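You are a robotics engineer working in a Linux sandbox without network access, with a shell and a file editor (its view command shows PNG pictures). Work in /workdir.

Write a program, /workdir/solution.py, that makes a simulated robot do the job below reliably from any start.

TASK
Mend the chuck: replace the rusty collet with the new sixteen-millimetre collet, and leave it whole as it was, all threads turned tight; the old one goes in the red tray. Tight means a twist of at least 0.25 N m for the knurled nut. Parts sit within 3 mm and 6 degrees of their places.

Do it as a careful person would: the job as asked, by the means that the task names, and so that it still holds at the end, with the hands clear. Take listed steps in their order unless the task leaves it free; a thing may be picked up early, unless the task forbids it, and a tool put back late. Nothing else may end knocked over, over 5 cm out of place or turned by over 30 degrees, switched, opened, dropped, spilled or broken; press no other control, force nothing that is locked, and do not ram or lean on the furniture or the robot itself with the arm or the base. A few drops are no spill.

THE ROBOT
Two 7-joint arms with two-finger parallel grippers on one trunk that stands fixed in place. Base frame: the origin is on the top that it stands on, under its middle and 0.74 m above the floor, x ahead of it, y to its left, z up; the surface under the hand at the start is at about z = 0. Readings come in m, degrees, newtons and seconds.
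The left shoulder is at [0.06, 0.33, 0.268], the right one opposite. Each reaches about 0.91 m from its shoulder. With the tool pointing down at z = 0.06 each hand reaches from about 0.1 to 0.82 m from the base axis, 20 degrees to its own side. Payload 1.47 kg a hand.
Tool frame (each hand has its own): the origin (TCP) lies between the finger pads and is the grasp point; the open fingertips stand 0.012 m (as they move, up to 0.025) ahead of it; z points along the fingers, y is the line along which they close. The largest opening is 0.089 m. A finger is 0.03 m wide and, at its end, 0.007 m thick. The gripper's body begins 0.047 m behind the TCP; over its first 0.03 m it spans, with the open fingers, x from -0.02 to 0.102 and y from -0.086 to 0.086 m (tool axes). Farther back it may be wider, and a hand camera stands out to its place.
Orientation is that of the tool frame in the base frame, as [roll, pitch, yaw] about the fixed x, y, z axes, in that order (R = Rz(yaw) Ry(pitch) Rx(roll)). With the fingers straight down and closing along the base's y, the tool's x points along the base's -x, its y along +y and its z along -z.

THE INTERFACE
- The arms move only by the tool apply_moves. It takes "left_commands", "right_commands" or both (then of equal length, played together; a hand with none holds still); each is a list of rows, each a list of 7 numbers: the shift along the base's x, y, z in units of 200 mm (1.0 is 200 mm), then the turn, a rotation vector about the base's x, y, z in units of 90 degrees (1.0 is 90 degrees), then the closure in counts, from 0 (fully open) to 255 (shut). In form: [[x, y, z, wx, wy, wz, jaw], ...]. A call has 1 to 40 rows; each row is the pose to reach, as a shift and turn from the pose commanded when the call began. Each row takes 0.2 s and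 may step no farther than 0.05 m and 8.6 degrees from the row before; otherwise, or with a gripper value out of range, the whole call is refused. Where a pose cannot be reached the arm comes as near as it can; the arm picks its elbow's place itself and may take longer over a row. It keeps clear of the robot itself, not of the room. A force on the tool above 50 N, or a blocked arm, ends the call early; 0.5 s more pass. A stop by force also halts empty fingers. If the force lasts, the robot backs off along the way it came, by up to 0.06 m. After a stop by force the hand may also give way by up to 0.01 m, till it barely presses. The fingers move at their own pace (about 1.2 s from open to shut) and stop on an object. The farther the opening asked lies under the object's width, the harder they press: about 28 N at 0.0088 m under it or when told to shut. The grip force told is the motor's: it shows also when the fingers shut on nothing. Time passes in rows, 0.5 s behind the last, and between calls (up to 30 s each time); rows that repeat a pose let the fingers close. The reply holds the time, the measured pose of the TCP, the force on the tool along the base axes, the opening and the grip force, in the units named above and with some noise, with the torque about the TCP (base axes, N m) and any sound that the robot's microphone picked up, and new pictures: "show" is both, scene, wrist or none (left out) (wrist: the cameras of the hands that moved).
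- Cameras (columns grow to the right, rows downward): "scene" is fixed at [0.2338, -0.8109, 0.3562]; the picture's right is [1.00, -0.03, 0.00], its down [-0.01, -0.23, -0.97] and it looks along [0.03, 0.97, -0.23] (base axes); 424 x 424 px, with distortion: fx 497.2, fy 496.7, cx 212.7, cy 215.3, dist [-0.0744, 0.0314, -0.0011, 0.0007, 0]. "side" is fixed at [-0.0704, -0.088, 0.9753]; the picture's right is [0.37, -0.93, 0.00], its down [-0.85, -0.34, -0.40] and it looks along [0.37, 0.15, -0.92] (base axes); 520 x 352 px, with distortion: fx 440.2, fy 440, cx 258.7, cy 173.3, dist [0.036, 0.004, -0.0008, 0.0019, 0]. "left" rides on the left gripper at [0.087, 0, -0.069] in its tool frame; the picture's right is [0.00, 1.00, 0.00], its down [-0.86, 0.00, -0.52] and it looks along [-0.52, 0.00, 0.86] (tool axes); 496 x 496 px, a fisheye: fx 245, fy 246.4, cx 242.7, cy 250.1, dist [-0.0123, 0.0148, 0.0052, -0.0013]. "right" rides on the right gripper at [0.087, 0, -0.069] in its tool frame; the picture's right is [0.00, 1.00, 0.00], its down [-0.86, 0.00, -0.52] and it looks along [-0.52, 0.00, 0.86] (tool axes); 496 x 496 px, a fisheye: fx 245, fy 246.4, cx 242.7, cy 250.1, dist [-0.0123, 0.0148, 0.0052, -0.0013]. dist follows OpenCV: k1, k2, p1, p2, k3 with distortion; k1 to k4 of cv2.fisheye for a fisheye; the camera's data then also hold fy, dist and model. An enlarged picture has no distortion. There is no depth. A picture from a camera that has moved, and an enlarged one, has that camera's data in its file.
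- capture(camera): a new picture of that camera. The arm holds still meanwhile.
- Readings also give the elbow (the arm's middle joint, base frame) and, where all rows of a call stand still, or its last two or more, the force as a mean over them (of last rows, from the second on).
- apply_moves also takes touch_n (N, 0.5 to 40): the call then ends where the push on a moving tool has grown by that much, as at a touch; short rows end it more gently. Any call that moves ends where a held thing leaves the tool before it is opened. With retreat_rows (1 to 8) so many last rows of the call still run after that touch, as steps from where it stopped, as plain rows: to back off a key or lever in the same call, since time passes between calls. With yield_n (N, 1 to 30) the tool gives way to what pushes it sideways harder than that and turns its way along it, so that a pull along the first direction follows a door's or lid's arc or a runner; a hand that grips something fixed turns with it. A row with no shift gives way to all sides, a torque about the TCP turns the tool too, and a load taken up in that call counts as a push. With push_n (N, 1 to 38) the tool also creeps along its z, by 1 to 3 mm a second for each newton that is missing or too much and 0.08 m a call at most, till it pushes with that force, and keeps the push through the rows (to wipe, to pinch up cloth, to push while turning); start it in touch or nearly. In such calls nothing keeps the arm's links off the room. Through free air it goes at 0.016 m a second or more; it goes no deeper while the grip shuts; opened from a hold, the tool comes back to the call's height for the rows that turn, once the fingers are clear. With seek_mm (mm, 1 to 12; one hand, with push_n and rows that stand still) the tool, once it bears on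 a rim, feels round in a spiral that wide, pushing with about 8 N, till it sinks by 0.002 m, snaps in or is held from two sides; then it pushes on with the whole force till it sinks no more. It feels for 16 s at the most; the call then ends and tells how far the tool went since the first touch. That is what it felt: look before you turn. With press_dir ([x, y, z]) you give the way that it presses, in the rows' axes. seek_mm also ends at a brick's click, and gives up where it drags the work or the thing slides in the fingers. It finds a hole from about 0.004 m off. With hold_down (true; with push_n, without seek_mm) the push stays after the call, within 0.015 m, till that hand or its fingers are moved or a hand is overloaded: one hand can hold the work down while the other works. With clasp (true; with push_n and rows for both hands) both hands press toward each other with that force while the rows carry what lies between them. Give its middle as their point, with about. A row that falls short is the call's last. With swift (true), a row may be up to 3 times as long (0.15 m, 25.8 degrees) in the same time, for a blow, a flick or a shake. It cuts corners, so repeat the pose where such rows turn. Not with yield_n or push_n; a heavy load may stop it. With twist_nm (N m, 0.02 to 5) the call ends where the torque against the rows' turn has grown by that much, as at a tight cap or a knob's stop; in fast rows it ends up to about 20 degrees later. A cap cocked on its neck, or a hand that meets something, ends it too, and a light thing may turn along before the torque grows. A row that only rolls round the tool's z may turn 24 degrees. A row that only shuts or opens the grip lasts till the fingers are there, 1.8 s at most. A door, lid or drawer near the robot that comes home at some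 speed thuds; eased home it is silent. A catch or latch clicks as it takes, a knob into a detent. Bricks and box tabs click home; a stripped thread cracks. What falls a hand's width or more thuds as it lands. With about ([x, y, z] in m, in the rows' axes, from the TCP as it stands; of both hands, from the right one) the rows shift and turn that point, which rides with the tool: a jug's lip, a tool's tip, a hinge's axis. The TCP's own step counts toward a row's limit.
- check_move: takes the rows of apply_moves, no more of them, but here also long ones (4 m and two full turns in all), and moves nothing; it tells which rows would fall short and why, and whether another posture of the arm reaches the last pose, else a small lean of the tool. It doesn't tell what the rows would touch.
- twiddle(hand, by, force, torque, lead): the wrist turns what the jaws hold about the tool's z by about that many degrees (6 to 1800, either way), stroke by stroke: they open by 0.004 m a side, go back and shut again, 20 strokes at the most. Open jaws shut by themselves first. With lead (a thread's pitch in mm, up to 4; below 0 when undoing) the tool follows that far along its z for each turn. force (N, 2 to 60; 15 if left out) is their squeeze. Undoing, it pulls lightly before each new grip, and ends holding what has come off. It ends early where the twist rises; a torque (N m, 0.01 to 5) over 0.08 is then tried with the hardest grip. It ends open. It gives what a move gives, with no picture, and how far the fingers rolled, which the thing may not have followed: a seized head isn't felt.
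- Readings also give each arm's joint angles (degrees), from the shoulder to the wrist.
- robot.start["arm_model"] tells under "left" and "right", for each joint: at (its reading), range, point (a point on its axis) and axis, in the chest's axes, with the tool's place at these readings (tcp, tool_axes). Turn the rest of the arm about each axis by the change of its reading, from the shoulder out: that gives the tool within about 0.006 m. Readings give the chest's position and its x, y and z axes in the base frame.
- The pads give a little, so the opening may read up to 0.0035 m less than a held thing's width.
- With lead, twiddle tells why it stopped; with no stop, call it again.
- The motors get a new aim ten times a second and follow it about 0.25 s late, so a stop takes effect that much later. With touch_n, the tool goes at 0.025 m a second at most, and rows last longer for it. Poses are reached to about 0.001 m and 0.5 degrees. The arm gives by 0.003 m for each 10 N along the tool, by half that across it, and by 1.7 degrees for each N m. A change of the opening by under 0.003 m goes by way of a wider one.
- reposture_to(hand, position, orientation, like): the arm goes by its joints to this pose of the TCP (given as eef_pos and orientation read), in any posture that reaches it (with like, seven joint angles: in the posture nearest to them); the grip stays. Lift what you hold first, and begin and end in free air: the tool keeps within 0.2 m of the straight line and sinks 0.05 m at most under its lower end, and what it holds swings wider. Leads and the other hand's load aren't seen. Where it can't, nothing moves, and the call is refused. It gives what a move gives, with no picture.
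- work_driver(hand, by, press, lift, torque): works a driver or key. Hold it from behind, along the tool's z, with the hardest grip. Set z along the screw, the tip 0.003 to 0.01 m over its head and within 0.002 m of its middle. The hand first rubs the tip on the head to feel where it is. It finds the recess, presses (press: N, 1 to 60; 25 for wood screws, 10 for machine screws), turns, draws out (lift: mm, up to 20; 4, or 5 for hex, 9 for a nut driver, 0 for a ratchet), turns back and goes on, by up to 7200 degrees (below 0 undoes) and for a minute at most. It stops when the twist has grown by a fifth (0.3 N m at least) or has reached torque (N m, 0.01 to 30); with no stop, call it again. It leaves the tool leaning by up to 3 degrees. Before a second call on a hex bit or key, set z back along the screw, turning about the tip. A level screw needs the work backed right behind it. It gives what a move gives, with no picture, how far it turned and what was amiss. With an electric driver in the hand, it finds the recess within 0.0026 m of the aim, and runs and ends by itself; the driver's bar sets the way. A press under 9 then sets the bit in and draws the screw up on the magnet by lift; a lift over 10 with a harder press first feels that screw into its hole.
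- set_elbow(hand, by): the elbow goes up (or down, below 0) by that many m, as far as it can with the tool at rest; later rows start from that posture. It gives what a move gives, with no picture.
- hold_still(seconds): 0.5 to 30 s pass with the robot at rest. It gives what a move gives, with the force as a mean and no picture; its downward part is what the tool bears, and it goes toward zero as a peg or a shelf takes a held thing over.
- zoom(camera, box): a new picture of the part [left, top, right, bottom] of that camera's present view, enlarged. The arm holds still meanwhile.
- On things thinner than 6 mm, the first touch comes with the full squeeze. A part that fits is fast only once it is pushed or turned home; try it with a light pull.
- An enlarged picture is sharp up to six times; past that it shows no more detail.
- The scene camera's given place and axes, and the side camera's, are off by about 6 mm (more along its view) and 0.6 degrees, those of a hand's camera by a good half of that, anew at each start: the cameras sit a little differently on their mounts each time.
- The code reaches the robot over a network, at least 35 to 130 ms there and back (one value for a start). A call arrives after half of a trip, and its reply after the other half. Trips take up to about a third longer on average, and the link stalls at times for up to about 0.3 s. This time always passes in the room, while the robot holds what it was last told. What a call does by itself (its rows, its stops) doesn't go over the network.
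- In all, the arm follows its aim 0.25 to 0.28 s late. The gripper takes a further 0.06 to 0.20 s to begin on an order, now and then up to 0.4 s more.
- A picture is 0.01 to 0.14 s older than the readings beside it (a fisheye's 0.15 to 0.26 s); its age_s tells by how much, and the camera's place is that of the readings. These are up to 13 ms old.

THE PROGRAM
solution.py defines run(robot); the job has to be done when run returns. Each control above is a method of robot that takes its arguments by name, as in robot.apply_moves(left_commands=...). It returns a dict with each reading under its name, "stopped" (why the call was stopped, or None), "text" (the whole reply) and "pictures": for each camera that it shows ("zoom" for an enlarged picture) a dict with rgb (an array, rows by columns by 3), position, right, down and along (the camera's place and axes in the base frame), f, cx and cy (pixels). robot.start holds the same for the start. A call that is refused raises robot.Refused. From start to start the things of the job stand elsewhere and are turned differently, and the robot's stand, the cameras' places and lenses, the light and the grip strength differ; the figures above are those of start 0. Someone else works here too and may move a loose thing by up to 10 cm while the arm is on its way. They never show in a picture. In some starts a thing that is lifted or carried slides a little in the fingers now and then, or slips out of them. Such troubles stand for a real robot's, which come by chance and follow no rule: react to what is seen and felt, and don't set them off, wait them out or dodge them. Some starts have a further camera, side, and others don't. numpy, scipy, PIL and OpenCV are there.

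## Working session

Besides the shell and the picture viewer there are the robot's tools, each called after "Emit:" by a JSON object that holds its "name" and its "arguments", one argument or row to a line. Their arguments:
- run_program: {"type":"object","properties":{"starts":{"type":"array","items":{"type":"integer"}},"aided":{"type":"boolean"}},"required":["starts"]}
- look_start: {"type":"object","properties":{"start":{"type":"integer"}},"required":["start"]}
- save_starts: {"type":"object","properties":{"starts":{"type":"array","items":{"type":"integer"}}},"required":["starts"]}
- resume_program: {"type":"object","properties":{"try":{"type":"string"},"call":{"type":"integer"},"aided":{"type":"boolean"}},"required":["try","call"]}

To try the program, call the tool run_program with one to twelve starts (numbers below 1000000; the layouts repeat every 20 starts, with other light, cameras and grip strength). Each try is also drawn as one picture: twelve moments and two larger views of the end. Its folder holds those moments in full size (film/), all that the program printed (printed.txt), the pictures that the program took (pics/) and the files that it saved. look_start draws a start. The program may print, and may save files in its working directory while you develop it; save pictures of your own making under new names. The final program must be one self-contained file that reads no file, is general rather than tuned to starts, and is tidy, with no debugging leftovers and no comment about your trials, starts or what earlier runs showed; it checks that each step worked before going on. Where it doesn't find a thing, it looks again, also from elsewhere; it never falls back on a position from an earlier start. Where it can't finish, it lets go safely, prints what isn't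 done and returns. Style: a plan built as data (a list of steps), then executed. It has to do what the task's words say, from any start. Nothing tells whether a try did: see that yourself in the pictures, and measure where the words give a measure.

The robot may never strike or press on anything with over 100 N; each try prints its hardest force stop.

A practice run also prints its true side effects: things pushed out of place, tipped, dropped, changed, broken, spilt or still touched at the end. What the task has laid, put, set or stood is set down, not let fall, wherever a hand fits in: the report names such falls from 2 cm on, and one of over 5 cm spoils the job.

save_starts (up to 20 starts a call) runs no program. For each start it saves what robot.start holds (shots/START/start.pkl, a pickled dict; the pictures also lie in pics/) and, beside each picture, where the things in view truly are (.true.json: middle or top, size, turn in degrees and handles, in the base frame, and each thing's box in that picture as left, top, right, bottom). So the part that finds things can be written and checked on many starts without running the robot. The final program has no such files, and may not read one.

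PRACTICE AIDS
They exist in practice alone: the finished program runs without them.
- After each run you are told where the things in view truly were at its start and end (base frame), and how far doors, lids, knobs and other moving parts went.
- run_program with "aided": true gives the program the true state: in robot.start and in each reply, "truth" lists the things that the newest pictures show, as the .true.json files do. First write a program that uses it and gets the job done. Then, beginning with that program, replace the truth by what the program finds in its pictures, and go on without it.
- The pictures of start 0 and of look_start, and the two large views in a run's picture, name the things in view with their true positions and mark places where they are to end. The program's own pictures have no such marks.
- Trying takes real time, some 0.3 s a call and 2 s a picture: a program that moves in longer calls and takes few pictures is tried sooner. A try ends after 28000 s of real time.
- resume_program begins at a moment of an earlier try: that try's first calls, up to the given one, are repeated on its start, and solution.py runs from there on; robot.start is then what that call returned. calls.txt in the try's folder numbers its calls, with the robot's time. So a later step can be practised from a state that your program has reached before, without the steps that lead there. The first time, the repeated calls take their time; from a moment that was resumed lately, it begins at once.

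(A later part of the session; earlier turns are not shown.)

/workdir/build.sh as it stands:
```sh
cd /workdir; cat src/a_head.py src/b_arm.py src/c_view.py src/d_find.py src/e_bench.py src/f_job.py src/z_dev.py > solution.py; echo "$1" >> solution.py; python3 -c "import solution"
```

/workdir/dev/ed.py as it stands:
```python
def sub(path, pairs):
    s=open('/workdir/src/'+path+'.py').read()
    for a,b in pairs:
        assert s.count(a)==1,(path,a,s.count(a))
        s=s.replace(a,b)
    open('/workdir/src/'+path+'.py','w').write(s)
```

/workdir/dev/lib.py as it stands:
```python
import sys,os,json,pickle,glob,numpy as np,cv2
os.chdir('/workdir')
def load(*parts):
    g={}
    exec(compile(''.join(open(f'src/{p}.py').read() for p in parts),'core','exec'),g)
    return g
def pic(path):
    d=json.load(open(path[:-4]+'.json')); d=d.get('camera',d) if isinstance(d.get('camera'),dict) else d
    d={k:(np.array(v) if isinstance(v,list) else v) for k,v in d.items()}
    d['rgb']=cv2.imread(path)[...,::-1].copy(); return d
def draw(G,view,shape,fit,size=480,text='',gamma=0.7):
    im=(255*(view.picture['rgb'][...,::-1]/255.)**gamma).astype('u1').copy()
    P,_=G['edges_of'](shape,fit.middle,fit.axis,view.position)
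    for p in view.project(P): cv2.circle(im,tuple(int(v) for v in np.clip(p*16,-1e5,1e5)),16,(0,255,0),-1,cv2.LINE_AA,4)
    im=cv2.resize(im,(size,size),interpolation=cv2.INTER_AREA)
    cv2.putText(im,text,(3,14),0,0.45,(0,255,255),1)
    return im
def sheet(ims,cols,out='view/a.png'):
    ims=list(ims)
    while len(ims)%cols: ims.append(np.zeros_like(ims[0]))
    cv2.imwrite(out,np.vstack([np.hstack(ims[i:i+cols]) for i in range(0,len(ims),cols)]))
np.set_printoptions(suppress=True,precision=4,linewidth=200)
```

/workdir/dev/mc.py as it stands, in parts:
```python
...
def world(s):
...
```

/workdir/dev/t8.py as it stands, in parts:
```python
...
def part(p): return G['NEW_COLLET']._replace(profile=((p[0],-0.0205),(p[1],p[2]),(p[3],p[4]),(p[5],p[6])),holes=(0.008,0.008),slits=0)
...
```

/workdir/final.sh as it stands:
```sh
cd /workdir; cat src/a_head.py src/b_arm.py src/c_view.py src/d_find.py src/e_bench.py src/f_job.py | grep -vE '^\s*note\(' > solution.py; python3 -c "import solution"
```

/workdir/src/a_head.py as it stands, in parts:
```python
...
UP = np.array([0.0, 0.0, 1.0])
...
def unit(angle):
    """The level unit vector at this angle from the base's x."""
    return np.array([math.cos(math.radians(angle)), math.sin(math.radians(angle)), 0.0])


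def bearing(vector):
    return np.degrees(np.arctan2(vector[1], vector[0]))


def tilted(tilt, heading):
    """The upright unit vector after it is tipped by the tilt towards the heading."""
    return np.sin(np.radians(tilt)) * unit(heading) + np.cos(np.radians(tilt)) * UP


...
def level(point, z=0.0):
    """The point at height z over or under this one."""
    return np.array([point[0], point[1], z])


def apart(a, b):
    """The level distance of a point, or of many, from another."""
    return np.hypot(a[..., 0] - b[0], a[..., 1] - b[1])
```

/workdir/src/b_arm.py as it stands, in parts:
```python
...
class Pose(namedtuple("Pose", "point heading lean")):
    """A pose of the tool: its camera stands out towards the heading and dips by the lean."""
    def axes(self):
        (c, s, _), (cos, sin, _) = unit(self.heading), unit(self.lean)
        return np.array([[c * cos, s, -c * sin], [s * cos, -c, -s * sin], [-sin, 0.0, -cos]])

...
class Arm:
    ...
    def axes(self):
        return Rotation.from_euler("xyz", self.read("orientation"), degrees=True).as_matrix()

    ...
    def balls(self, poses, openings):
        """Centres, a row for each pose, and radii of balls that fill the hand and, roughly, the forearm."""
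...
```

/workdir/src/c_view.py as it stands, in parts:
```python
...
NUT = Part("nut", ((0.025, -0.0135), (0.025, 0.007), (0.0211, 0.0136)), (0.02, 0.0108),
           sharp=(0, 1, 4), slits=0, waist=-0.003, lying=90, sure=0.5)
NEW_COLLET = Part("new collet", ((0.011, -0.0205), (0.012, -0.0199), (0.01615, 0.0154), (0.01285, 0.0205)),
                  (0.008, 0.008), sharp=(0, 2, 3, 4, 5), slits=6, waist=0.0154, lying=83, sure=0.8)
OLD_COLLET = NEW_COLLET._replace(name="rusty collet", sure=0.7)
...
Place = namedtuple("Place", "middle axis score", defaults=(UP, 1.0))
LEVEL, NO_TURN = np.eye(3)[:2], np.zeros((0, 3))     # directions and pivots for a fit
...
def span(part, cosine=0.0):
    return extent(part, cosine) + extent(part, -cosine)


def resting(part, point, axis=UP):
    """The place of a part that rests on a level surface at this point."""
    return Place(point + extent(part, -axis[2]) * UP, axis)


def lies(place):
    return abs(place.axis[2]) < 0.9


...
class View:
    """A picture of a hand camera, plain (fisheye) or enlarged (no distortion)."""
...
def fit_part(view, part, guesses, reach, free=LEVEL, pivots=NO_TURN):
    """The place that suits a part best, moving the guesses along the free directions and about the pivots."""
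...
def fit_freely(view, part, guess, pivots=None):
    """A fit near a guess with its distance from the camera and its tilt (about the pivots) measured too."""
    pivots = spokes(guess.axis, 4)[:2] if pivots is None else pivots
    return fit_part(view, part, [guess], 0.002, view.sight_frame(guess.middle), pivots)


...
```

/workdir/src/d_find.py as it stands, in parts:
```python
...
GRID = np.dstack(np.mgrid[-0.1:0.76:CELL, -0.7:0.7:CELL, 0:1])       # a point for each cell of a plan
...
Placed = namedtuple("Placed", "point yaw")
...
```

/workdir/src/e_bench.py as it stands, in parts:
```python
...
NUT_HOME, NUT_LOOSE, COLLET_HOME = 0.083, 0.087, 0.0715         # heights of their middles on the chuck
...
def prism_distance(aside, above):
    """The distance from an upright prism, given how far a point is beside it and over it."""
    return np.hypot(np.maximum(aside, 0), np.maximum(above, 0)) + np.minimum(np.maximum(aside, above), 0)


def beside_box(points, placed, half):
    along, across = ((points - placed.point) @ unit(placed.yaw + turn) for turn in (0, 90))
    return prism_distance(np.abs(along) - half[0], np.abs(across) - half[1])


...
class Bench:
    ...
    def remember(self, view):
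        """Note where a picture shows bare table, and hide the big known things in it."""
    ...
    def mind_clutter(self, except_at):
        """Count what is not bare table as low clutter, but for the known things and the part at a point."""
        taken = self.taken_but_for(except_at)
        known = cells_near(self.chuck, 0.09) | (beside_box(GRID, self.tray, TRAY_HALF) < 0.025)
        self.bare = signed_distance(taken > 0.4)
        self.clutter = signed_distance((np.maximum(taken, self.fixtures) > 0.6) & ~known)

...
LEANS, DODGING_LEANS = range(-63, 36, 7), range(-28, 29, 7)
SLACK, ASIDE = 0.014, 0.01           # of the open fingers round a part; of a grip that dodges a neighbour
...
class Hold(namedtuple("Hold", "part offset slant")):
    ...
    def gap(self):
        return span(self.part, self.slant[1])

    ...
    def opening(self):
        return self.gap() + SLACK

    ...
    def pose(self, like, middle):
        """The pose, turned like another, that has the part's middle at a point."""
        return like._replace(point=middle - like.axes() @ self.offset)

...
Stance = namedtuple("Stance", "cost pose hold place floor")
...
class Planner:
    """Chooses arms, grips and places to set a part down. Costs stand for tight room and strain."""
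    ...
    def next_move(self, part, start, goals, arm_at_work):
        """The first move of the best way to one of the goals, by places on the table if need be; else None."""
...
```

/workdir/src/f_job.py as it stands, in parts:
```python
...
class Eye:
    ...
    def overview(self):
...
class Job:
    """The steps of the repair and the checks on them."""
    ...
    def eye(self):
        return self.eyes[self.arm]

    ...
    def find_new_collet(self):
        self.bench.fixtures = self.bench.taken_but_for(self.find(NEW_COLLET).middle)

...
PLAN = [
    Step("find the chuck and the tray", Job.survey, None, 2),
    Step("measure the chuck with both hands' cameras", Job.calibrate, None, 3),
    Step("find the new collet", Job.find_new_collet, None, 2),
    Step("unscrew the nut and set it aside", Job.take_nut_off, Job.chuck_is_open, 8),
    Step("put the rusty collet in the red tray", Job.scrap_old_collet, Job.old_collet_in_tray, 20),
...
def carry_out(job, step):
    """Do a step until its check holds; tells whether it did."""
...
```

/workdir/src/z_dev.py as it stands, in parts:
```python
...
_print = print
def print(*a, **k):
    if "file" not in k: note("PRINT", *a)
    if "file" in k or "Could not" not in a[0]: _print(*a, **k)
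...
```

View /workdir/runs/059_start148/film.png

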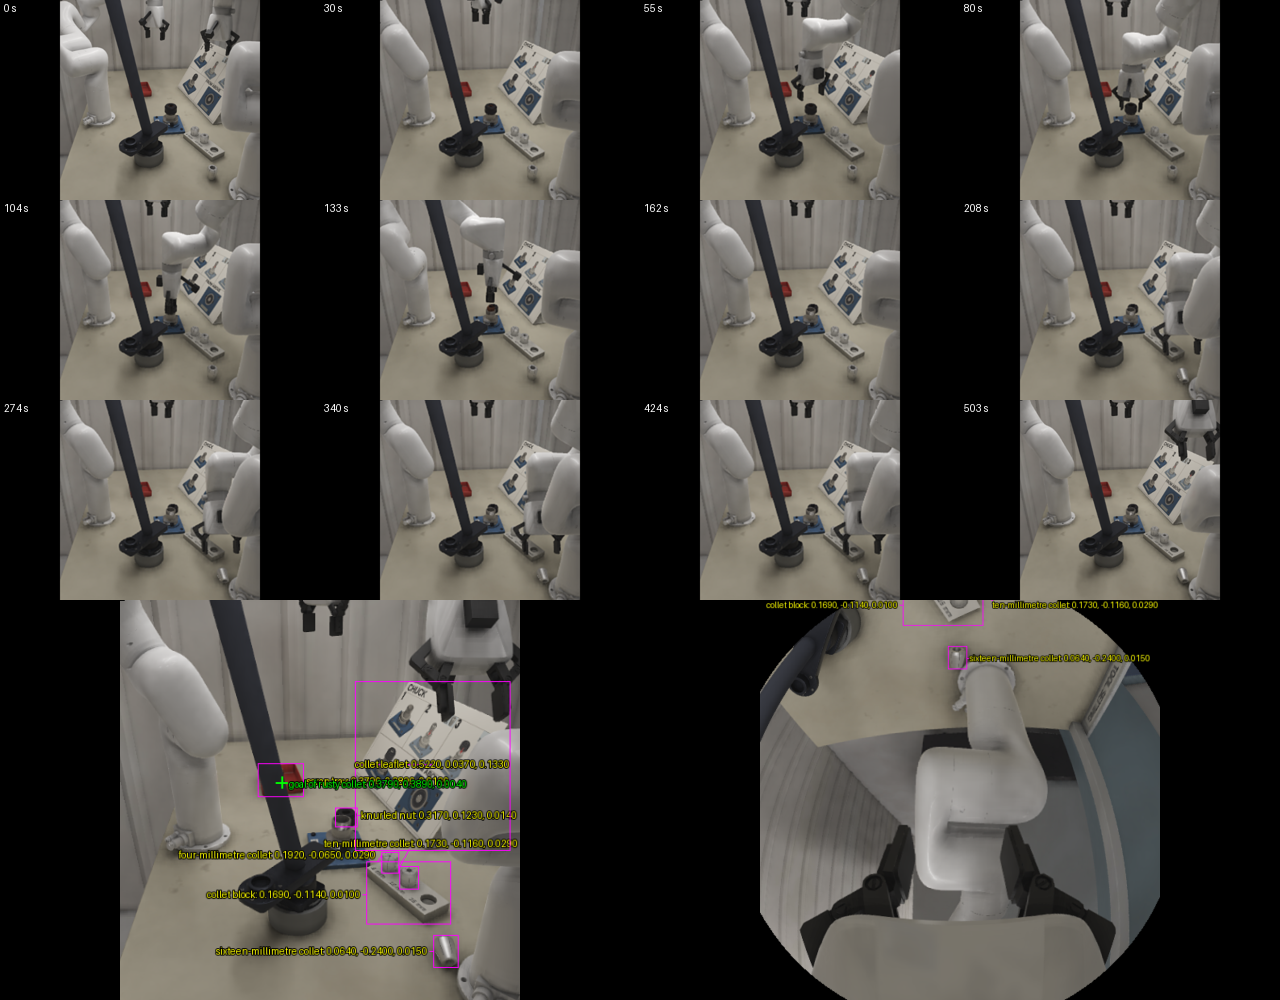

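```bash
cd /workdir; awk '$1>85 && $1<175 {printf "%s:%s:%s ", $1,$2,substr($4,1,4)}' runs/059_start148/calls.txt | fold -w 200; echo; ls runs/059_start148/pics | grep png | tr '\n' ' '; ls runs/059_start148/film
```

```text
86:155.2:appl 87:156.8:appl 88:158.0:appl 89:159.4:appl 90:162.4:appl 91:162.4:capt 92:162.8:zoom 93:165.0:appl 94:165.1:capt 95:165.4:zoom 96:169.7:appl 97:169.8:zoom 98:171.1:appl 99:174.1:appl 100:
175.1:appl 101:176.5:appl 102:177.8:appl 103:178.9:appl 104:180.3:appl 105:181.5:set_ 106:185.3:appl 107:185.3:capt 108:185.7:zoom 109:191.7:appl 110:191.7:zoom 111:193.0:appl 112:195.4:appl 113:196.5
:appl 114:197.9:appl 115:201.3:appl 116:201.3:capt 117:201.7:zoom 118:207.8:appl 119:207.8:zoom 120:209.6:appl 121:212.0:appl 122:213.2:appl 123:214.6:appl 124:218.0:appl 125:218.0:capt 126:218.4:zoom
 127:224.4:appl 128:224.5:zoom 129:226.3:appl 130:228.8:appl 131:230.0:appl 132:231.3:appl 133:234.7:appl 134:234.8:capt 135:235.1:zoom 136:241.1:appl 137:241.2:zoom 138:242.4:appl 139:244.8:appl 140:
245.9:appl 141:247.3:appl 142:250.7:appl 143:250.8:capt 144:251.1:zoom 145:257.0:appl 146:257.1:zoom 147:258.9:appl 148:261.2:appl 149:262.4:appl 150:263.8:appl 151:267.2:appl 152:267.2:capt 153:267.5
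:zoom 154:273.6:appl 155:273.6:zoom 156:275.4:appl 157:277.7:appl 158:278.9:appl 159:280.2:appl 160:283.7:appl 161:283.7:capt 162:284.0:zoom 163:290.2:appl 164:290.2:zoom 165:291.6:appl 166:294.0:appl
 167:295.2:appl 168:296.5:appl 169:299.9:appl 170:300.0:capt 171:300.3:zoom 172:306.4:appl 173:306.5:zoom 174:307.7:appl 
000_left.png 000_right.png 000_scene.png 000_side.png 006_right.png 007_left.png 008_zoom.png 009_zoom.png 010_zoom.png 014_zoom.png 018_zoom.png 020_zoom.png 027_zoom.png 030_zoom.png 032_zoom.png 035_right.png 036_zoom.png 037_zoom.png 038_zoom.png 042_zoom.png 086_left.png 087_zoom.png 089_zoom.png 092_zoom.png 094_zoom.png 105_zoom.png 106_left.png 114_left.png 115_zoom.png 117_right.png 118_zoom.png 120_zoom.png 132_right.png 133_zoom.png 136_zoom.png 142_right.png 143_zoom.png 146_zoom.png 152_right.png 153_zoom.png 156_zoom.png 162_right.png 163_zoom.png 166_zoom.png 172_right.png 173_zoom.png 176_zoom.png 182_right.png 183_zoom.png 186_zoom.png 192_right.png 193_zoom.png 196_zoom.png 202_right.png 203_zoom.png 206_zoom.png 212_right.png 213_zoom.png 216_zoom.png 222_right.png 223_zoom.png 226_zoom.png 232_right.png 233_zoom.png 235_zoom.png 242_right.png 243_zoom.png 245_zoom.png 252_right.png 253_zoom.png 255_zoom.png 262_right.png 263_zoom.png 265_zoom.png 271_right.png 272_zoom.png 275_zoom.png 281_right.png 282_zoom.png 284_zoom.png 292_right.png 293_zoom.png 295_zoom.png 302_right.png 303_zoom.png 306_zoom.png 313_right.png 314_zoom.png 316_zoom.png 00_0s.png
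01_30s.png
02_55s.png
03_80s.png
04_104s.png
05_133s.png
06_162s.png
07_208s.png
08_274s.png
09_340s.png
10_424s.png
11_503s.png
```

```bash
cd /workdir && cat > solution.py <<'EOF'
def run(robot):
    s = robot.start
    print(s.get("stopped"), s["right_eef_pos"], s["right_orientation"], s["right_ft_force"], s["right_moment"], s["right_finger_gap"], s["right_joint angles"])
    s = robot.capture(camera="scene")
    robot.capture(camera="right")
    robot.zoom(camera="scene", box=[240,240,423,423])
    print(s["right_finger_gap"], [(t["centre"], t["tilt"]) for t in s["truth"] if t["name"].startswith("sixteen")])
EOF
python3 - <<'EOF'
from PIL import Image
im=Image.new('RGB',(1500,500))
for i,n in enumerate(['120_zoom','136_zoom','316_zoom']):
    im.paste(Image.open(f'/workdir/runs/059_start148/pics/{n}.png').convert('RGB').resize((500,500)),(500*i,0))
im.save('/workdir/view/c148.png')
EOF
```

```text
(no output)
```

View /workdir/view/c148.png

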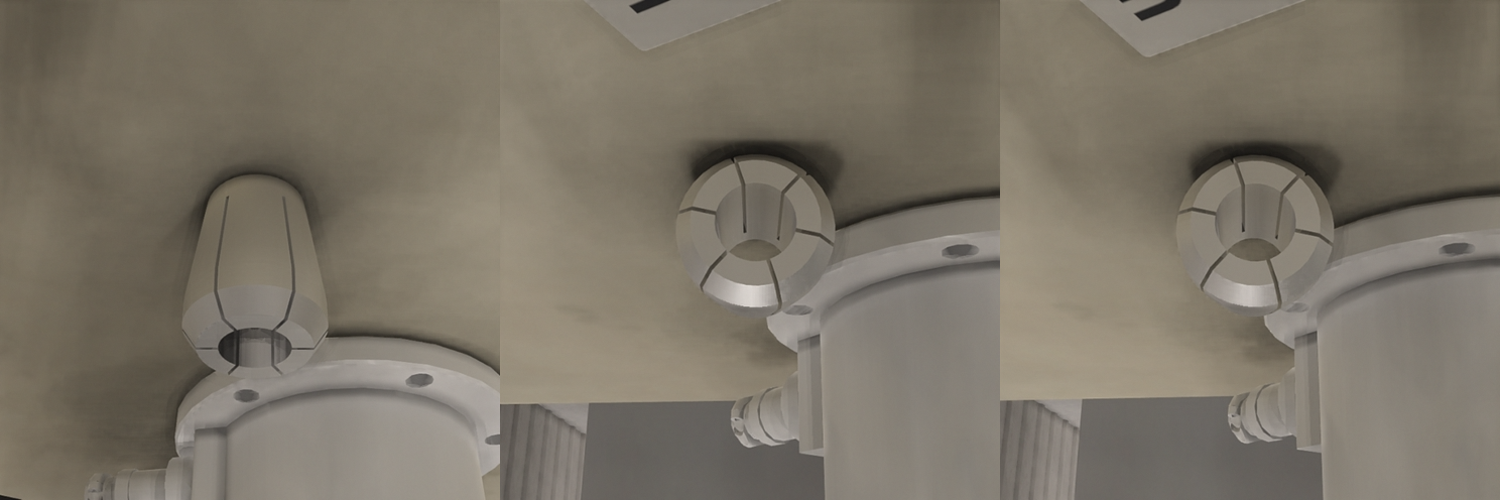

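Emit:
{"name": "resume_program", "arguments": {
  "try": "059_start148",
  "call": 102,
  "aided": true
}}

```text
start 148: the program crashed; ended at 178 s after 3 calls; force stops 0; side effects: none; picture: runs/060_start148/film.png
truly, at the start (base frame, m): sixteen-millimetre collet middle [0.049, -0.209, 0.021], turned 44.0 degrees; knurled nut middle [0.209, 0.06, 0.083], turned -135.0 degrees; rusty collet middle [0.209, 0.06, 0.072], turned -135.0 degrees; red tray top [0.378, 0.389, 0.004], turned -130.0 degrees; collet leaflet middle [0.522, 0.037, 0.133], turned -125.0 degrees; scrap tray middle [0.378, 0.389, 0.016], turned -130.0 degrees; four-millimetre collet middle [0.192, -0.065, 0.029], turned -110.0 degrees; ten-millimetre collet middle [0.173, -0.116, 0.029], turned -93.0 degrees; collet block middle [0.169, -0.114, 0.01], turned -110.0 degrees
truly, at the end (base frame, m): sixteen-millimetre collet middle [0.063, -0.238, 0.015], turned 136.0 degrees; knurled nut middle [0.317, 0.123, 0.014], turned 23.0 degrees; rusty collet middle [0.38, 0.394, 0.025], turned -63.0 degrees; red tray top [0.379, 0.389, 0.004], turned -130.0 degrees; ten-millimetre collet middle [0.173, -0.116, 0.029], turned -93.0 degrees; collet block middle [0.169, -0.114, 0.01], turned -110.0 degrees; four-millimetre collet middle [0.192, -0.065, 0.029], turned -110.0 degrees; collet leaflet middle [0.522, 0.037, 0.133], turned -125.0 degrees; scrap tray middle [0.379, 0.389, 0.016], turned -130.0 degrees
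stopped in row 4 (right hand): the force on the tool changed by as much as was asked; the commanded pose now lies on the row's line, as far along as the tool got [0.0513, -0.2013, 0.0636] [179.9, 27.9, 79.4] [-0.1, 0.0, 0.1] [0.03, 0.02, 0.01] 0.0 [54.5, -32.2, 39.0, 170.8, 23.6, 66.9, -10.8]
Traceback (most recent call last):
  File "solution.py", line 7, in run
    print(s["right_finger_gap"], [(t["centre"], t["tilt"]) for t in s["truth"] if t["name"].startswith("sixteen")])
          ~^^^^^^^^^^^^^^^^^^^^
KeyError: 'right_finger_gap'
```

Emit:
{"name": "resume_program", "arguments": {
  "try": "059_start148",
  "call": 112,
  "aided": true
}}

```text
start 148: the program crashed; ended at 196 s after 3 calls; force stops 0; side effects: ch ten is still touched; picture: runs/061_start148/film.png
truly, at the start (base frame, m): sixteen-millimetre collet middle [0.049, -0.209, 0.021], turned 44.0 degrees; knurled nut middle [0.209, 0.06, 0.083], turned -135.0 degrees; rusty collet middle [0.209, 0.06, 0.072], turned -135.0 degrees; red tray top [0.378, 0.389, 0.004], turned -130.0 degrees; collet leaflet middle [0.522, 0.037, 0.133], turned -125.0 degrees; scrap tray middle [0.378, 0.389, 0.016], turned -130.0 degrees; four-millimetre collet middle [0.192, -0.065, 0.029], turned -110.0 degrees; ten-millimetre collet middle [0.173, -0.116, 0.029], turned -93.0 degrees; collet block middle [0.169, -0.114, 0.01], turned -110.0 degrees
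truly, at the end (base frame, m): sixteen-millimetre collet middle [0.064, -0.24, 0.015], turned 137.0 degrees; knurled nut middle [0.317, 0.123, 0.014], turned 23.0 degrees; rusty collet middle [0.38, 0.394, 0.025], turned -63.0 degrees; red tray top [0.379, 0.389, 0.004], turned -130.0 degrees; ten-millimetre collet middle [0.173, -0.116, 0.029], turned -93.0 degrees; collet block middle [0.169, -0.114, 0.01], turned -110.0 degrees; four-millimetre collet middle [0.192, -0.065, 0.029], turned -110.0 degrees; collet leaflet middle [0.522, 0.037, 0.133], turned -125.0 degrees; scrap tray middle [0.379, 0.389, 0.016], turned -130.0 degrees
stopped in row 9 (right hand): the force on the tool changed by as much as was asked; the commanded pose now lies on the row's line, as far along as the tool got [0.0946, -0.2141, 0.0483] [-179.8, 35.0, 40.2] [-0.2, -0.5, 0.5] [0.06, -0.01, -0.02] 0.0463 [53.5, -16.9, 3.7, 169.9, 12.2, 61.4, 7.4]
Traceback (most recent call last):
  File "solution.py", line 7, in run
    print(s["right_finger_gap"], [(t["centre"], t["tilt"]) for t in s["truth"] if t["name"].startswith("sixteen")])
          ~^^^^^^^^^^^^^^^^^^^^
KeyError: 'right_finger_gap'
```

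```bash
cd /workdir && cp old/final_058.py solution.py && cat dev/mc.py; nproc
```

```text
import sys,time; sys.path.insert(0,'/workdir/dev')
from lib import *
G=load('a_head','b_arm','c_view','d_find','e_bench')
globals().update({k:v for k,v in G.items() if not k.startswith('__')})
class R: pass
def world(s):
    st=pickle.load(open(f'shots/{s}/start.pkl','rb')); T={}
    for f in glob.glob(f'shots/{s}/pics/*.true.json'):
        for t in json.load(open(f))['things']: T[t['name']]=t
    r=R(); r.start=st; link=Link(r); arms=Arm(link,'right'),Arm(link,'left'); b=Bench(arms)
    b.chuck=level(T['knurled nut']['centre'])
    b.tray=Placed(level(T['red tray']['top']),T['red tray']['yaw'])
    b.leaflet=Placed(level(T['collet leaflet']['centre']),T['collet leaflet']['yaw'])
    b.taken[:]=0.5
    b.taken[(GRID[...,0]>0.0)&(GRID[...,0]<0.6)&(np.abs(GRID[...,1])<0.5)]=0
    d=(GRID-b.leaflet.point); b.taken[(np.abs(d@unit(b.leaflet.yaw))<0.26)&(d@unit(b.leaflet.yaw+90)>-0.105)]=0.5
    for a in arms: b.taken[cells_near(a.base,0.08)]=0.5
    b.taken[cells_near(np.zeros(3),0.06)]=0.5
    b.taken[cells_near(b.chuck,0.085)]=1; b.taken[beside_box(GRID,b.tray,TRAY_HALF)<0.008]=1
    c=T.get('four-millimetre collet')
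    if c: b.taken[beside_box(GRID,Placed(level(c['centre'])+0.054*unit(c['yaw']),c['yaw']),(0.09,0.032))<0]=1
    return arms,b,T
if __name__=='__main__':
  rng=np.random.default_rng(int(sys.argv[1])); N=int(sys.argv[2]); part={'c':NEW_COLLET,'n':NUT}[sys.argv[3]]
  for s in map(int,sys.argv[4:] or range(20)):
    try: arms,b,T=world(s)
    except KeyError as e: print(s,'missing',e); continue
    P=Planner(b); b.mind_clutter(b.chuck)
    if part.slits:
        nut=P.stances(arms[0],NUT,P.spare_places(NUT,[UP],4,0.05))[0].place.middle; b.taken[cells_near(nut,0.032)]=1
    base=b.taken.copy(); out=[]; t0=time.time()
    for k in range(N):
        b.taken=base.copy(); b.mind_clutter(b.chuck)
        while True:
            p=b.chuck+rng.uniform(0.09,0.28)*unit(rng.uniform(0,360))
            if p[0]>0.08 and read_plan(b.bare,p[None])[0]>0.02: break
        ax=tilted(part.lying,rng.uniform(0,360)) if rng.random()<(0.85 if part.slits else 0.3) else -UP
        place=resting(part,p,ax); goal=Place(level(b.chuck,COLLET_HOME if part.slits else NUT_LOOSE)); arm=arms[0]; seq=''
        first=place
        for n in range(7):
            b.taken=base.copy(); b.taken[cells_near(place.middle,0.03)]=1; b.mind_clutter(place.middle)
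            try:
                m=P.next_move(part,place,[goal],arm)
                if not m: raise Trouble("no hand gets at")
            except Trouble as e: seq+=f'!{str(e)[:14]}@{np.round(place.middle[:2],2)}{bearing(place.axis):.0f}/{place.axis[2]:.0f}'; break
            arm=m.arm; place=m.goal; seq+='G' if place is goal else 'u' if place.axis[2]>0.9 else 'i' if place.axis[2]<-0.9 else 'l'
            if place is goal: break
        out.append(seq)
    print(s,f'{time.time()-t0:.0f}s',*out,flush=True)
2
```

```bash
cd /workdir && cat > dev/t61.py <<'EOF'
import sys; sys.path.insert(0,'/workdir/dev')
from mc import *
rng=np.random.default_rng(1); part={'c':NEW_COLLET,'n':NUT}[sys.argv[1]]; N=int(sys.argv[2]); tot=[]
for s in map(int,sys.argv[3:]):
    arms,b,T=world(s); c=T['four-millimetre collet']; block=Placed(level(c['centre'])+0.054*unit(c['yaw']),c['yaw'])
    base=b.taken.copy(); out=[]; t0=time.time(); home=level(T['sixteen-millimetre collet']['centre'])
    for k in range(N):
        while True:
            p=home+(b.chuck-home)*rng.uniform(0,0.6)+rng.uniform(0.0,0.07)*unit(rng.uniform(0,360))
            near=min(beside_box(p,block,(0.083,0.022))-0.02, apart(p,arms[0].base)-0.085, apart(p,b.chuck)-0.09, apart(p,np.zeros(3))-0.065)
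            if 0<near<0.015 and p[0]>0.02: break
        ax=tilted(part.lying,rng.uniform(0,360))
        if s==8 and k==0: p=np.array([0.064,-0.24,0]); ax=tilted(83,40)
        place=resting(part,p,ax); goal=Place(level(b.chuck,COLLET_HOME if part.slits else NUT_LOOSE))
        b.taken=base.copy(); b.fixtures=base*(beside_box(GRID,block,(0.09,0.032))<0); b.mind_clutter(p); P=Planner(b); r='T'
        for n in range(6):
            m=P.next_move(part,place,[goal],arms[0])
            if not m: r='X'; break
            C,Rr=m.arm.balls([m.grip.pose],[m.grip.hold.opening()])
            d=min((prism_distance(beside_box(C,block,(0.083,0.022)),C[...,2]-0.02)-Rr).min(),*((prism_distance(apart(C,q)-0.016,C[...,2]-0.05)-Rr).min() for q in (block.point,level(c['centre']))))
            if d>-0.002: r=f"{n}({(m.grip.pose.heading-bearing(ax)+45)%90-45:.0f})"; break
            P.failed.append(m.grip.pose)
        out.append(r if r not in 'TX' else f"{r}@{p[0]:.2f},{p[1]:.2f}/{bearing(ax):.0f}"); tot.append(r not in 'TX')
    print(s,f'{time.time()-t0:.0f}s',*out,flush=True)
print(np.mean(tot))
EOF
timeout 560 python3 dev/t61.py c 14 8 19 11 16 17 1
```

```text
8 72s T@0.06,-0.24/40 0(0) 0(-0) X@0.08,-0.23/-147 1(0) 1(0) 0(0) 0(0) 0(0) T@0.11,-0.17/72 0(0) 2(0) 0(0) 0(0)
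19 21s 0(0) 0(0) 0(0) X@0.04,-0.24/152 0(0) 0(0) 0(0) 0(0) 0(0) 0(0) X@0.05,-0.24/-49 0(0) 0(0) X@0.03,-0.23/2
11 87s T@0.15,-0.35/-115 0(0) X@0.15,-0.35/167 2(0) T@0.15,-0.38/-87 X@0.15,-0.34/168 X@0.15,-0.31/150 T@0.16,-0.35/-90 T@0.15,-0.34/-75 0(-0) X@0.15,-0.35/151 0(0) 3(0) 0(-0)
16 36s 2(0) 0(0) 0(0) 2(0) 0(0) 0(0) 0(0) 0(0) 3(0) 0(0) 0(0) 1(0) 0(0) 0(0)
17 36s 0(0) 0(0) T@0.20,-0.39/81 0(0) 0(0) 0(0) 0(0) 0(0) 0(0) 0(0) 0(0) 0(0) 0(0) 0(0)
1 31s 0(0) 0(0) 0(0) 2(0) 0(0) 0(0) 0(0) 0(0) 0(0) 0(0) 0(0) 0(0) 0(0) 0(0)
0.8214285714285714
```

```bash
cd /workdir && cp -r src old/src_058 && python3 - <<'EOF'
import sys; sys.path.insert(0,'dev')
from ed import sub
sub('e_bench',[
('''LEANS, DODGING_LEANS = range(-63, 36, 7), range(-28, 29, 7)''','''LEANS, DODGING_LEANS = range(-63, 36, 7), range(-35, 36, 7)'''),
('''class Hold(namedtuple("Hold", "part offset slant")):
    """How a part sits between the fingers: its middle and its axis in the tool frame."""
''','''class Hold(namedtuple("Hold", "part offset slant opening")):
    """How a part sits between the fingers (its middle and axis in the tool frame), and how far they open for it."""
'''),
('''        slant = pose.axes().T @ axis
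        slant = slant * ''','''        slant = pose.axes().T @ axis
        opening = span(part, slant[1]) + SLACK
        slant = slant * '''),
('''part.waist * slant * [1, 0, 1], slant)''','''part.waist * slant * [1, 0, 1], slant, opening)'''),
('''    def opening(self):
        return self.gap() + SLACK

''',''),
('''[stance.hold.opening() for''','''[stance.hold.opening for'''),
('''"""All stances at a place, on the part's waist or dodging beside it, with the cost of their strain."""''',
 '''"""All stances at a place, square on the part's waist or dodging aside or askew, with their strain."""'''),
('''        headings = bearing(axis) + np.arange(0, 360, 90) if lies(place) else outward + np.arange(-135, 136, 15)
''','''        headings = outward + np.arange(-135, 136, 15)
        if lies(place):
            headings = bearing(axis) + np.arange(0, 360, 22.5 if dodge else 90)
'''),
('''            if 0.45 < abs(axis @ across) < 0.95:
                continue
''','''            skew = (2 * (axis @ across) * (axis @ unit(heading))) ** 2
'''),
('''heading))) < 50]
            asides = -ASIDE, ASIDE, 1.6 * part.waist * axis @ unit(heading)
''','''heading))) < 40]
            asides = -ASIDE, 0.0, ASIDE, 1.6 * part.waist * axis @ unit(heading)
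'''),
('''                yield Stance(strain + doubt, pose''','''                yield Stance(strain + doubt + 0.04 * skew, pose'''),
])
sub('f_job',[
('''            self.hold = Hold(part, axes.T @ (fit.middle - tcp), axes.T @ fit.axis)''','''            self.hold = hold._replace(offset=axes.T @ (fit.middle - tcp), slant=axes.T @ fit.axis)'''),
('''hold.opening()
        arm.move''','''hold.opening
        arm.move'''),
('''NUT_HOLD.opening()''','''NUT_HOLD.opening'''),
])
EOF
sed -i 's/hold.opening()/hold.opening/' dev/t61.py; grep -n "opening()" src/*.py; timeout 570 python3 dev/t61.py c 14 8 19 11 16 17 1
```

```text
8 58s 2(22) 0(0) 0(22) 0(-45) 1(0) 1(0) 0(0) 0(0) 0(0) 2(22) 0(0) 2(0) 0(0) 0(0)
19 25s 0(0) 0(0) 0(0) 0(0) 0(0) 0(0) 0(0) 0(0) 0(0) 0(0) 0(22) 0(0) 0(0) 0(-22)
11 51s 0(-22) 0(0) 0(-45) 2(0) 0(22) 1(45) 0(-22) 0(22) 0(22) 0(-0) 0(-22) 0(0) 2(-22) 0(-0)
16 51s 2(0) 0(0) 0(0) 2(-22) 0(0) 0(0) 0(0) 0(0) 3(0) 0(0) 0(0) 1(0) 0(0) 0(0)
17 31s 0(0) 0(0) 0(22) 0(0) 0(0) 0(0) 0(22) 0(0) 0(0) 0(0) 0(0) 0(0) 0(0) 0(0)
1 34s 0(0) 0(0) 0(0) 2(22) 0(0) 0(0) 0(0) 0(0) 0(0) 0(0) 0(0) 0(0) 0(0) 0(0)
1.0
```

```bash
cd /workdir && python3 - <<'EOF'
import sys; sys.path.insert(0,'dev')
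from ed import sub
sub('e_bench',[
('''            skew = (2 * (axis @ across) * (axis @ unit(heading))) ** 2
''','''            if 0.45 < abs(axis @ across) < 0.95 and not dodge:
                continue
            skew = dodge * np.sin(2 * np.arcsin(np.clip(axis @ across, -1, 1))) ** 2
''')])
sub('f_job',[('''        arm, (part, _, slant) = self.arm, self.hold
''','''        arm, part, slant = self.arm, self.hold.part, self.hold.slant
''')])
EOF
cat runs/059_start148/pics/027_zoom.json; echo; sh final.sh; cat > dev/cal.py <<'EOF'
import sys, json; sys.path.insert(0,'/workdir')
from solution import *
from PIL import Image
d=sys.argv[1]; chuck=np.array([float(sys.argv[2]),float(sys.argv[3]),NUT_HOME]); E=[];M=[]
for n in sys.argv[4:]:
    p=json.load(open(f'{d}/pics/{n}_zoom.json')); p['rgb']=np.array(Image.open(f'{d}/pics/{n}_zoom.png').convert('RGB')); v=View(p)
    fit=fit_freely(v,NUT,fit_part(v,NUT,[Place(chuck)],0.018),NO_TURN)
    E.append(np.c_[np.eye(3)[:,:2],-Pose(None,bearing(v.position-chuck),0).axes()]); M.append(fit.middle-NUT_HOME*UP); print(v.position,fit.score)
E,M=np.vstack(E),np.hstack(M); s=np.linalg.lstsq(E,M,rcond=None)[0]; print(s.round(5).tolist(),abs(E@s-M).max())
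EOF
python3 dev/cal.py runs/059_start148 0.209 0.06 027 030 032; python3 dev/cal.py runs/059_start148 0.209 0.06 014 018 020
```

```text
{"position": [0.1269, 0.078, 0.2135], "right": [0.1926, 0.9813, 0.0026], "down": [0.8395, -0.1661, 0.5172], "along": [0.5079, -0.0975, -0.8558], "f": 713.2, "cx": 258.9, "cy": 222.9, "age_s": 0.179}
[0.1269 0.078  0.2135] 0.6900318264961243
[0.2406 0.1391 0.2117] 0.7074238061904907
[0.2828 0.0174 0.2132] 0.7005219459533691
[0.20905, 0.06018, 0.00576, -0.00161, -0.01165] 0.0002887191979420514
[0.2794 0.1215 0.2164] 0.7124237418174744
[ 0.2562 -0.0094  0.2165] 0.6952987909317017
[0.131  0.0359 0.2169] 0.7580848336219788
[0.21001, 0.06017, 0.0017, 0.00156, -0.00555] 0.00023530321644569217
```

```bash
cd /workdir && cat > /tmp/extra.py <<'EOF'
def _resume(robot):
    start = dict(robot.start); start["pictures"] = {s: robot.capture(camera=s)["pictures"][s] for s in ("left", "right")}
    class R:
        def __getattr__(self, n): return start if n == "start" else getattr(robot, n)
    job = Job(R()); b = job.bench
    for arm, s in ((job.right, [0.20905, 0.06018, 0.00576, -0.00161, -0.01165]), (job.left, [0.21001, 0.06017, 0.0017, 0.00156, -0.00555])):
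        job.eyes[arm].chuck, job.eyes[arm].error = level(s), np.array(s[2:])
    b.chuck = job.eye.chuck
    b.tray = Placed(np.array([0.378, 0.389, 0.0]), -130); b.leaflet = Placed(np.array([0.522, 0.037, 0.0]), -125)
    job.seen = {NUT: np.array([0.317, 0.123, 0.014]), OLD_COLLET: np.array([0.38, 0.394, 0.025]), NEW_COLLET: np.array([0.049, -0.209, 0.03])}
    b.remember(job.eyes[job.left].overview())
    job.find_new_collet()
    for step in PLAN[5:6]:
        _print(step.what, carry_out(job, step))
_run = _resume
PATIENCE = 600
EOF
sh build.sh "$(cat /tmp/extra.py)"
```

```text
(no output)
```

Emit:
{"name": "resume_program", "arguments": {
  "try": "059_start148",
  "call": 104,
  "aided": true
}}

```text
start 148: the program ran to its end; ended at 420 s after 149 calls; force stops 0; side effects: none; picture: runs/062_start148/film.png
truly, at the start (base frame, m): sixteen-millimetre collet middle [0.049, -0.209, 0.021], turned 44.0 degrees; knurled nut middle [0.209, 0.06, 0.083], turned -135.0 degrees; rusty collet middle [0.209, 0.06, 0.072], turned -135.0 degrees; red tray top [0.378, 0.389, 0.004], turned -130.0 degrees; collet leaflet middle [0.522, 0.037, 0.133], turned -125.0 degrees; scrap tray middle [0.378, 0.389, 0.016], turned -130.0 degrees; four-millimetre collet middle [0.192, -0.065, 0.029], turned -110.0 degrees; ten-millimetre collet middle [0.173, -0.116, 0.029], turned -93.0 degrees; collet block middle [0.169, -0.114, 0.01], turned -110.0 degrees
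truly, at the end (base frame, m): sixteen-millimetre collet middle [0.209, 0.06, 0.072], turned 159.0 degrees; knurled nut middle [0.317, 0.123, 0.014], turned 23.0 degrees; rusty collet middle [0.38, 0.394, 0.025], turned -63.0 degrees; red tray top [0.379, 0.389, 0.004], turned -130.0 degrees; four-millimetre collet middle [0.192, -0.065, 0.029], turned -110.0 degrees; ten-millimetre collet middle [0.173, -0.116, 0.029], turned -93.0 degrees; collet block middle [0.169, -0.114, 0.01], turned -110.0 degrees; collet leaflet middle [0.522, 0.037, 0.133], turned -125.0 degrees; scrap tray middle [0.379, 0.389, 0.016], turned -130.0 degrees
seat the new collet in the chuck True
```

```bash
cd /workdir && grep -E "move|PRINT|gap|STOP|CRASH" runs/062_start148/notes.txt | cut -c1-190
```

```text
187.8 r move right [ 0.0915 -0.2182  0.0309] h40 l35 [0.2091 0.0602 0.0715] ax [0. 0. 1.] s 1.00 True
199.2 r PRINT Could not seat the new collet in the chuck: the fingers met something on the way in.
205.1 r move right [ 0.091  -0.2182  0.0309] h40 l35 [0.2091 0.0602 0.0715] ax [0. 0. 1.] s 1.00 True
216.2 r PRINT Could not seat the new collet in the chuck: the fingers met something on the way in.
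222.2 r move right [ 0.0814 -0.2097  0.0299] h62 l35 [ 0.28   -0.3     0.0143] ax [0.99 0.   0.12] s 1.00 False
235.2 r gap 0.0306 27.6 [0.3 0.4 0.3]
236.4 r STOP stopped in row 4 (right hand): the held thing left the tool; the commanded pose is now the measured one
236.4 r PRINT Could not seat the new collet in the chuck: the new collet does not come along: stopped in row 4 (right hand): the held thing left the tool; the commanded pose is now the measu
242.6 r move right [ 0.0652 -0.2317  0.0299] h71 l35 [ 0.3    -0.2     0.0143] ax [-0.   -0.99  0.12] s 1.00 False
257.6 r gap 0.033 27.7 [1.3 0.7 4.3]
257.6 r PRINT Could not seat the new collet in the chuck: the fingers closed to 0.033 m, not on the new collet.
264.2 r move right [ 0.0531 -0.2365  0.0299] h91 l35 [ 0.3    -0.2     0.0143] ax [-0.   -0.99  0.12] s 1.00 False
278.6 r gap 0.0322 28.2 [-0.8  0.6  4.7]
278.6 r PRINT Could not seat the new collet in the chuck: the fingers closed to 0.032 m, not on the new collet.
286.7 r move right [ 0.065  -0.2312  0.0299] h67 l35 [ 0.28   -0.3     0.0143] ax [0.99 0.   0.12] s 1.00 False
300.4 r gap 0.0311 28.3 [ 0.5 -0.6 -0.6]
303.6 r PRINT Could not seat the new collet in the chuck: apply_moves was refused: row 1 steps farther than a row can; nothing moved.
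306.2 r PRINT Could not set the part aside: apply_moves was refused: row 1 steps farther than a row can; nothing moved.
309.5 r PRINT Could not let go: the right arm fell short.
310.9 r PRINT Could not seat the new collet in the chuck: the right arm fell short.
317.7 r move right [ 0.0646 -0.2306  0.0299] h68 l35 [ 0.28   -0.3     0.0143] ax [0.99 0.   0.12] s 1.00 False
330.9 r gap 0.0307 27.6 [0.6 0.4 0.2]
333.9 r PRINT Could not seat the new collet in the chuck: apply_moves was refused: row 1 steps farther than a row can; nothing moved.
336.5 r PRINT Could not set the part aside: apply_moves was refused: row 1 steps farther than a row can; nothing moved.
345.2 r move right [ 0.0653 -0.2284  0.0299] h68 l35 [ 0.28   -0.3     0.0143] ax [0.99 0.   0.12] s 1.00 False
358.7 r gap 0.0307 27.6 [ 0.3 -0.2  0.1]
367.9 r PRINT Could not seat the new collet in the chuck: the new collet cannot be set down as it is held.
388.4 r move right [ 0.3017 -0.1993  0.0527] h-2 l0 [0.2091 0.0602 0.0715] ax [0. 0. 1.] s 1.00 True
400.6 r gap 0.0319 27.5 [ 0.2 -0.3  0. ]
```

```bash
cd /workdir && awk '($1>292 && $1<313) || ($1>328 && $1<340) || ($1>356 && $1<385)' runs/062_start148/joints.txt | cut -c1-150; awk '($1>300 && $1<311) || ($1>358 && $1<385)' runs/062_start148/notes.txt | cut -c1-300
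```

```text
294.2 r apply [ 0.069 -0.219  0.071] [180.  35.  67.] [ 60 -24  18 169  12  70  -1] [ 0.01 -0.39  0.56]
296.1 r apply [ 0.07  -0.217  0.073] [180.  35.  69.] [ 60 -24  19 169  12  70  -1] [ 0.01 -0.39  0.56]
299.1 r apply [ 0.064 -0.23   0.03 ] [180.  35.  69.] [ 60 -15  20 173  12  57  -1] [ 0.03 -0.35  0.56]
300.4 r apply [ 0.064 -0.23   0.03 ] [180.  35.  69.] [ 60 -15  20 173  12  57  -1] [ 0.03 -0.35  0.56]
301.8 r apply [ 0.064 -0.23   0.041] [180.  34.  69.] [ 60 -20  20 173  13  61  -1] [ 0.02 -0.36  0.56]
302.8 r apply [ 0.064 -0.229  0.043] [180.  34.  69.] [ 60 -20  20 173  13  62  -1] [ 0.02 -0.37  0.56]
303.6 r apply [ 0.064 -0.229  0.043] [180.  34.  69.] [ 60 -20  20 173  13  62  -1] [ 0.02 -0.37  0.56]
304.4 r apply [ 0.064 -0.229  0.043] [180.  34.  69.] [ 60 -20  20 173  13  62  -1] [ 0.02 -0.37  0.56]
305.4 r apply [ 0.064 -0.229  0.043] [180.  34.  69.] [ 60 -20  20 173  13  62  -1] [ 0.02 -0.37  0.56]
306.2 r apply [ 0.064 -0.229  0.043] [180.  34.  69.] [ 60 -20  20 173  13  62  -1] [ 0.02 -0.37  0.56]
307.6 r apply [ 0.063 -0.23   0.038] [-180.   35.   69.] [ 60 -18  20 172  13  60  -1] [ 0.02 -0.36  0.56]
308.8 r apply [ 0.063 -0.23   0.038] [-180.   35.   69.] [ 60 -18  20 172  13  60  -1] [ 0.02 -0.36  0.56]
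309.5 r apply [ 0.063 -0.23   0.04 ] [-180.   35.   69.] [ 60 -18  20 172  13  61  -2] [ 0.02 -0.36  0.56]
310.9 r apply [ 0.063 -0.23   0.04 ] [-180.   35.   69.] [ 60 -18  20 172  13  61  -2] [ 0.02 -0.36  0.56]
311.6 r apply [ 0.063 -0.23   0.04 ] [-180.   35.   69.] [ 60 -18  20 172  13  61  -2] [ 0.02 -0.36  0.56]
329.6 r apply [ 0.063 -0.231  0.03 ] [180.  35.  69.] [ 59 -16  22 173  13  58  -1] [ 0.03 -0.35  0.57]
330.9 r apply [ 0.063 -0.231  0.03 ] [180.  35.  69.] [ 59 -16  22 173  13  58  -1] [ 0.03 -0.35  0.57]
332.3 r apply [ 0.064 -0.23   0.041] [-180.   35.   69.] [ 59 -20  22 173  14  61  -2] [ 0.02 -0.37  0.56]
333.1 r apply [ 0.064 -0.23   0.042] [-180.   35.   69.] [ 59 -20  21 173  14  61  -2] [ 0.02 -0.36  0.56]
333.9 r apply [ 0.064 -0.23   0.042] [-180.   35.   69.] [ 59 -20  21 173  14  61  -2] [ 0.02 -0.36  0.56]
334.7 r apply [ 0.064 -0.23   0.042] [-180.   35.   69.] [ 59 -20  21 173  14  61  -2] [ 0.02 -0.36  0.56]
335.7 r apply [ 0.064 -0.23   0.042] [-180.   35.   69.] [ 59 -20  21 173  14  61  -2] [ 0.02 -0.36  0.56]
336.5 r apply [ 0.064 -0.23   0.042] [-180.   35.   69.] [ 59 -20  21 173  14  61  -2] [ 0.02 -0.36  0.56]
338.0 r apply [ 0.063 -0.231  0.035] [-180.   35.   69.] [ 59 -17  22 172  13  60  -2] [ 0.03 -0.35  0.56]
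339.2 r apply [ 0.063 -0.231  0.035] [-180.   35.   69.] [ 59 -17  22 172  13  59  -2] [ 0.03 -0.35  0.56]
357.3 r apply [ 0.065 -0.228  0.03 ] [-180.   35.   69.] [ 58 -15  23 172  13  58  -2] [ 0.03 -0.34  0.56]
358.7 r apply [ 0.065 -0.228  0.03 ] [180.  35.  69.] [ 58 -15  23 172  13  58  -2] [ 0.03 -0.34  0.56]
360.1 r apply [ 0.065 -0.228  0.042] [-180.   34.   69.] [ 58 -19  22 172  14  61  -2] [ 0.02 -0.36  0.56]
362.2 r apply [ 0.064 -0.228  0.07 ] [-180.   35.   69.] [ 59 -27  21 171  14  70  -3] [-0.   -0.39  0.55]
363.1 r set_e [ 0.064 -0.228  0.07 ] [180.  35.  69.] [ 59 -27  21 171  14  70  -3] [-0.   -0.4   0.55]
367.9 r apply [ 0.315 -0.3    0.07 ] [-180.   35.    0.] [ 17   5 -12 141   4  69   2] [ 0.14 -0.32  0.56]
369.8 r apply [ 0.314 -0.3    0.082] [-180.   35.    0.] [ 17   3 -12 140   3  71   2] [ 0.13 -0.32  0.56]
372.1 r apply [ 0.314 -0.3    0.11 ] [-180.   35.    0.] [ 16  -1 -12 139   2  76   3] [ 0.11 -0.33  0.56]
374.8 r apply [ 0.31  -0.211  0.094] [180.  21. -47.] [ 20 -16  -7 157  21  51  45] [ 0.04 -0.35  0.56]
376.1 r apply [ 0.31  -0.21   0.095] [-180.   19.  -46.] [ 20 -17  -6 158  20  50  47] [ 0.03 -0.35  0.56]
378.2 r apply [ 0.309 -0.211  0.067] [-180.   19.  -47.] [ 21 -12  -6 160  23  44  44] [ 0.05 -0.34  0.57]
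379.9 r apply [ 0.311 -0.21   0.055] [-180.   19.  -46.] [ 22  -9  -6 160  24  41  42] [ 0.07 -0.34  0.57]
381.1 r apply [ 0.311 -0.21   0.055] [-180.   19.  -46.] [ 22  -9  -6 160  24  41  42] [ 0.07 -0.34  0.57]
382.4 r apply [ 0.315 -0.216  0.098] [-180.   19.  -47.] [ 19 -17  -6 157  19  51  47] [ 0.03 -0.35  0.57]
383.6 r apply [ 0.315 -0.216  0.098] [-180.   19.  -46.] [ 19 -17  -6 157  19  51  47] [ 0.03 -0.35  0.56]
300.4 r gap 0.0311 28.3 [ 0.5 -0.6 -0.6]
302.8 r TEXT ["right hand out of reach, approached as far as the arm can: row 2 (row 2: the arm would meet the robot's body; short by 0.006 m and 0.0 degrees)"]
303.6 r TEXT ["right hand out of reach, approached as far as the arm can: row 1 (row 1: the arm would meet the robot's body; short by 0.023 m and 0.0 degrees)"]
303.6 r PRINT Could not seat the new collet in the chuck: apply_moves was refused: row 1 steps farther than a row can; nothing moved.
304.4 r TEXT ["right hand out of reach, approached as far as the arm can: row 1 (row 1: the arm would meet the robot's body; short by 0.003 m and 0.0 degrees)"]
305.4 r TEXT ["right hand out of reach, approached as far as the arm can: row 1 (row 1: the arm would meet the robot's body; short by 0.004 m and 0.0 degrees)"]
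306.2 r TEXT ["right hand out of reach, approached as far as the arm can: row 1 (row 1: the arm would meet the robot's body; short by 0.024 m and 0.0 degrees)"]
306.2 r PRINT Could not set the part aside: apply_moves was refused: row 1 steps farther than a row can; nothing moved.
309.5 r TEXT ["right hand out of reach, approached as far as the arm can: row 1 (row 1: the arm would meet the robot's body; short by 0.012 m and 0.0 degrees)"]
309.5 r PRINT Could not let go: the right arm fell short.
309.5 r step seat the new collet in the chuck
310.9 r TEXT ["right hand out of reach, approached as far as the arm can: row 1 (row 1: the arm would meet the robot's body; short by 0.037 m and 0.0 degrees)"]
310.9 r PRINT Could not seat the new collet in the chuck: the right arm fell short.
358.7 r gap 0.0307 27.6 [ 0.3 -0.2  0.1]
367.9 r in hand new collet [ 0.2916 -0.3002  0.0406] ax [0.27 0.   0.96] s 1.20 err [ 0.6 -0.2 -0.4] tilt 16 [ 0.2804 -0.3005  0.0537] [0.9923 0.0059 0.1236] 0.22 1.2
367.9 r PRINT Could not seat the new collet in the chuck: the new collet cannot be set down as it is held.
374.8 r in hand new collet [ 0.2995 -0.2     0.0606] ax [ 0.03 -0.03  1.  ] s 1.23 err [ 0.5 -1.  -0.4] tilt 2 [ 0.2995 -0.1998  0.0606] [ 0.0277 -0.029   0.9992] 1.23 1.23
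379.9 r lower [ 0.0011 -0.0001  0.0001] 19.1 [-0.7 -0.2  0.7]
```

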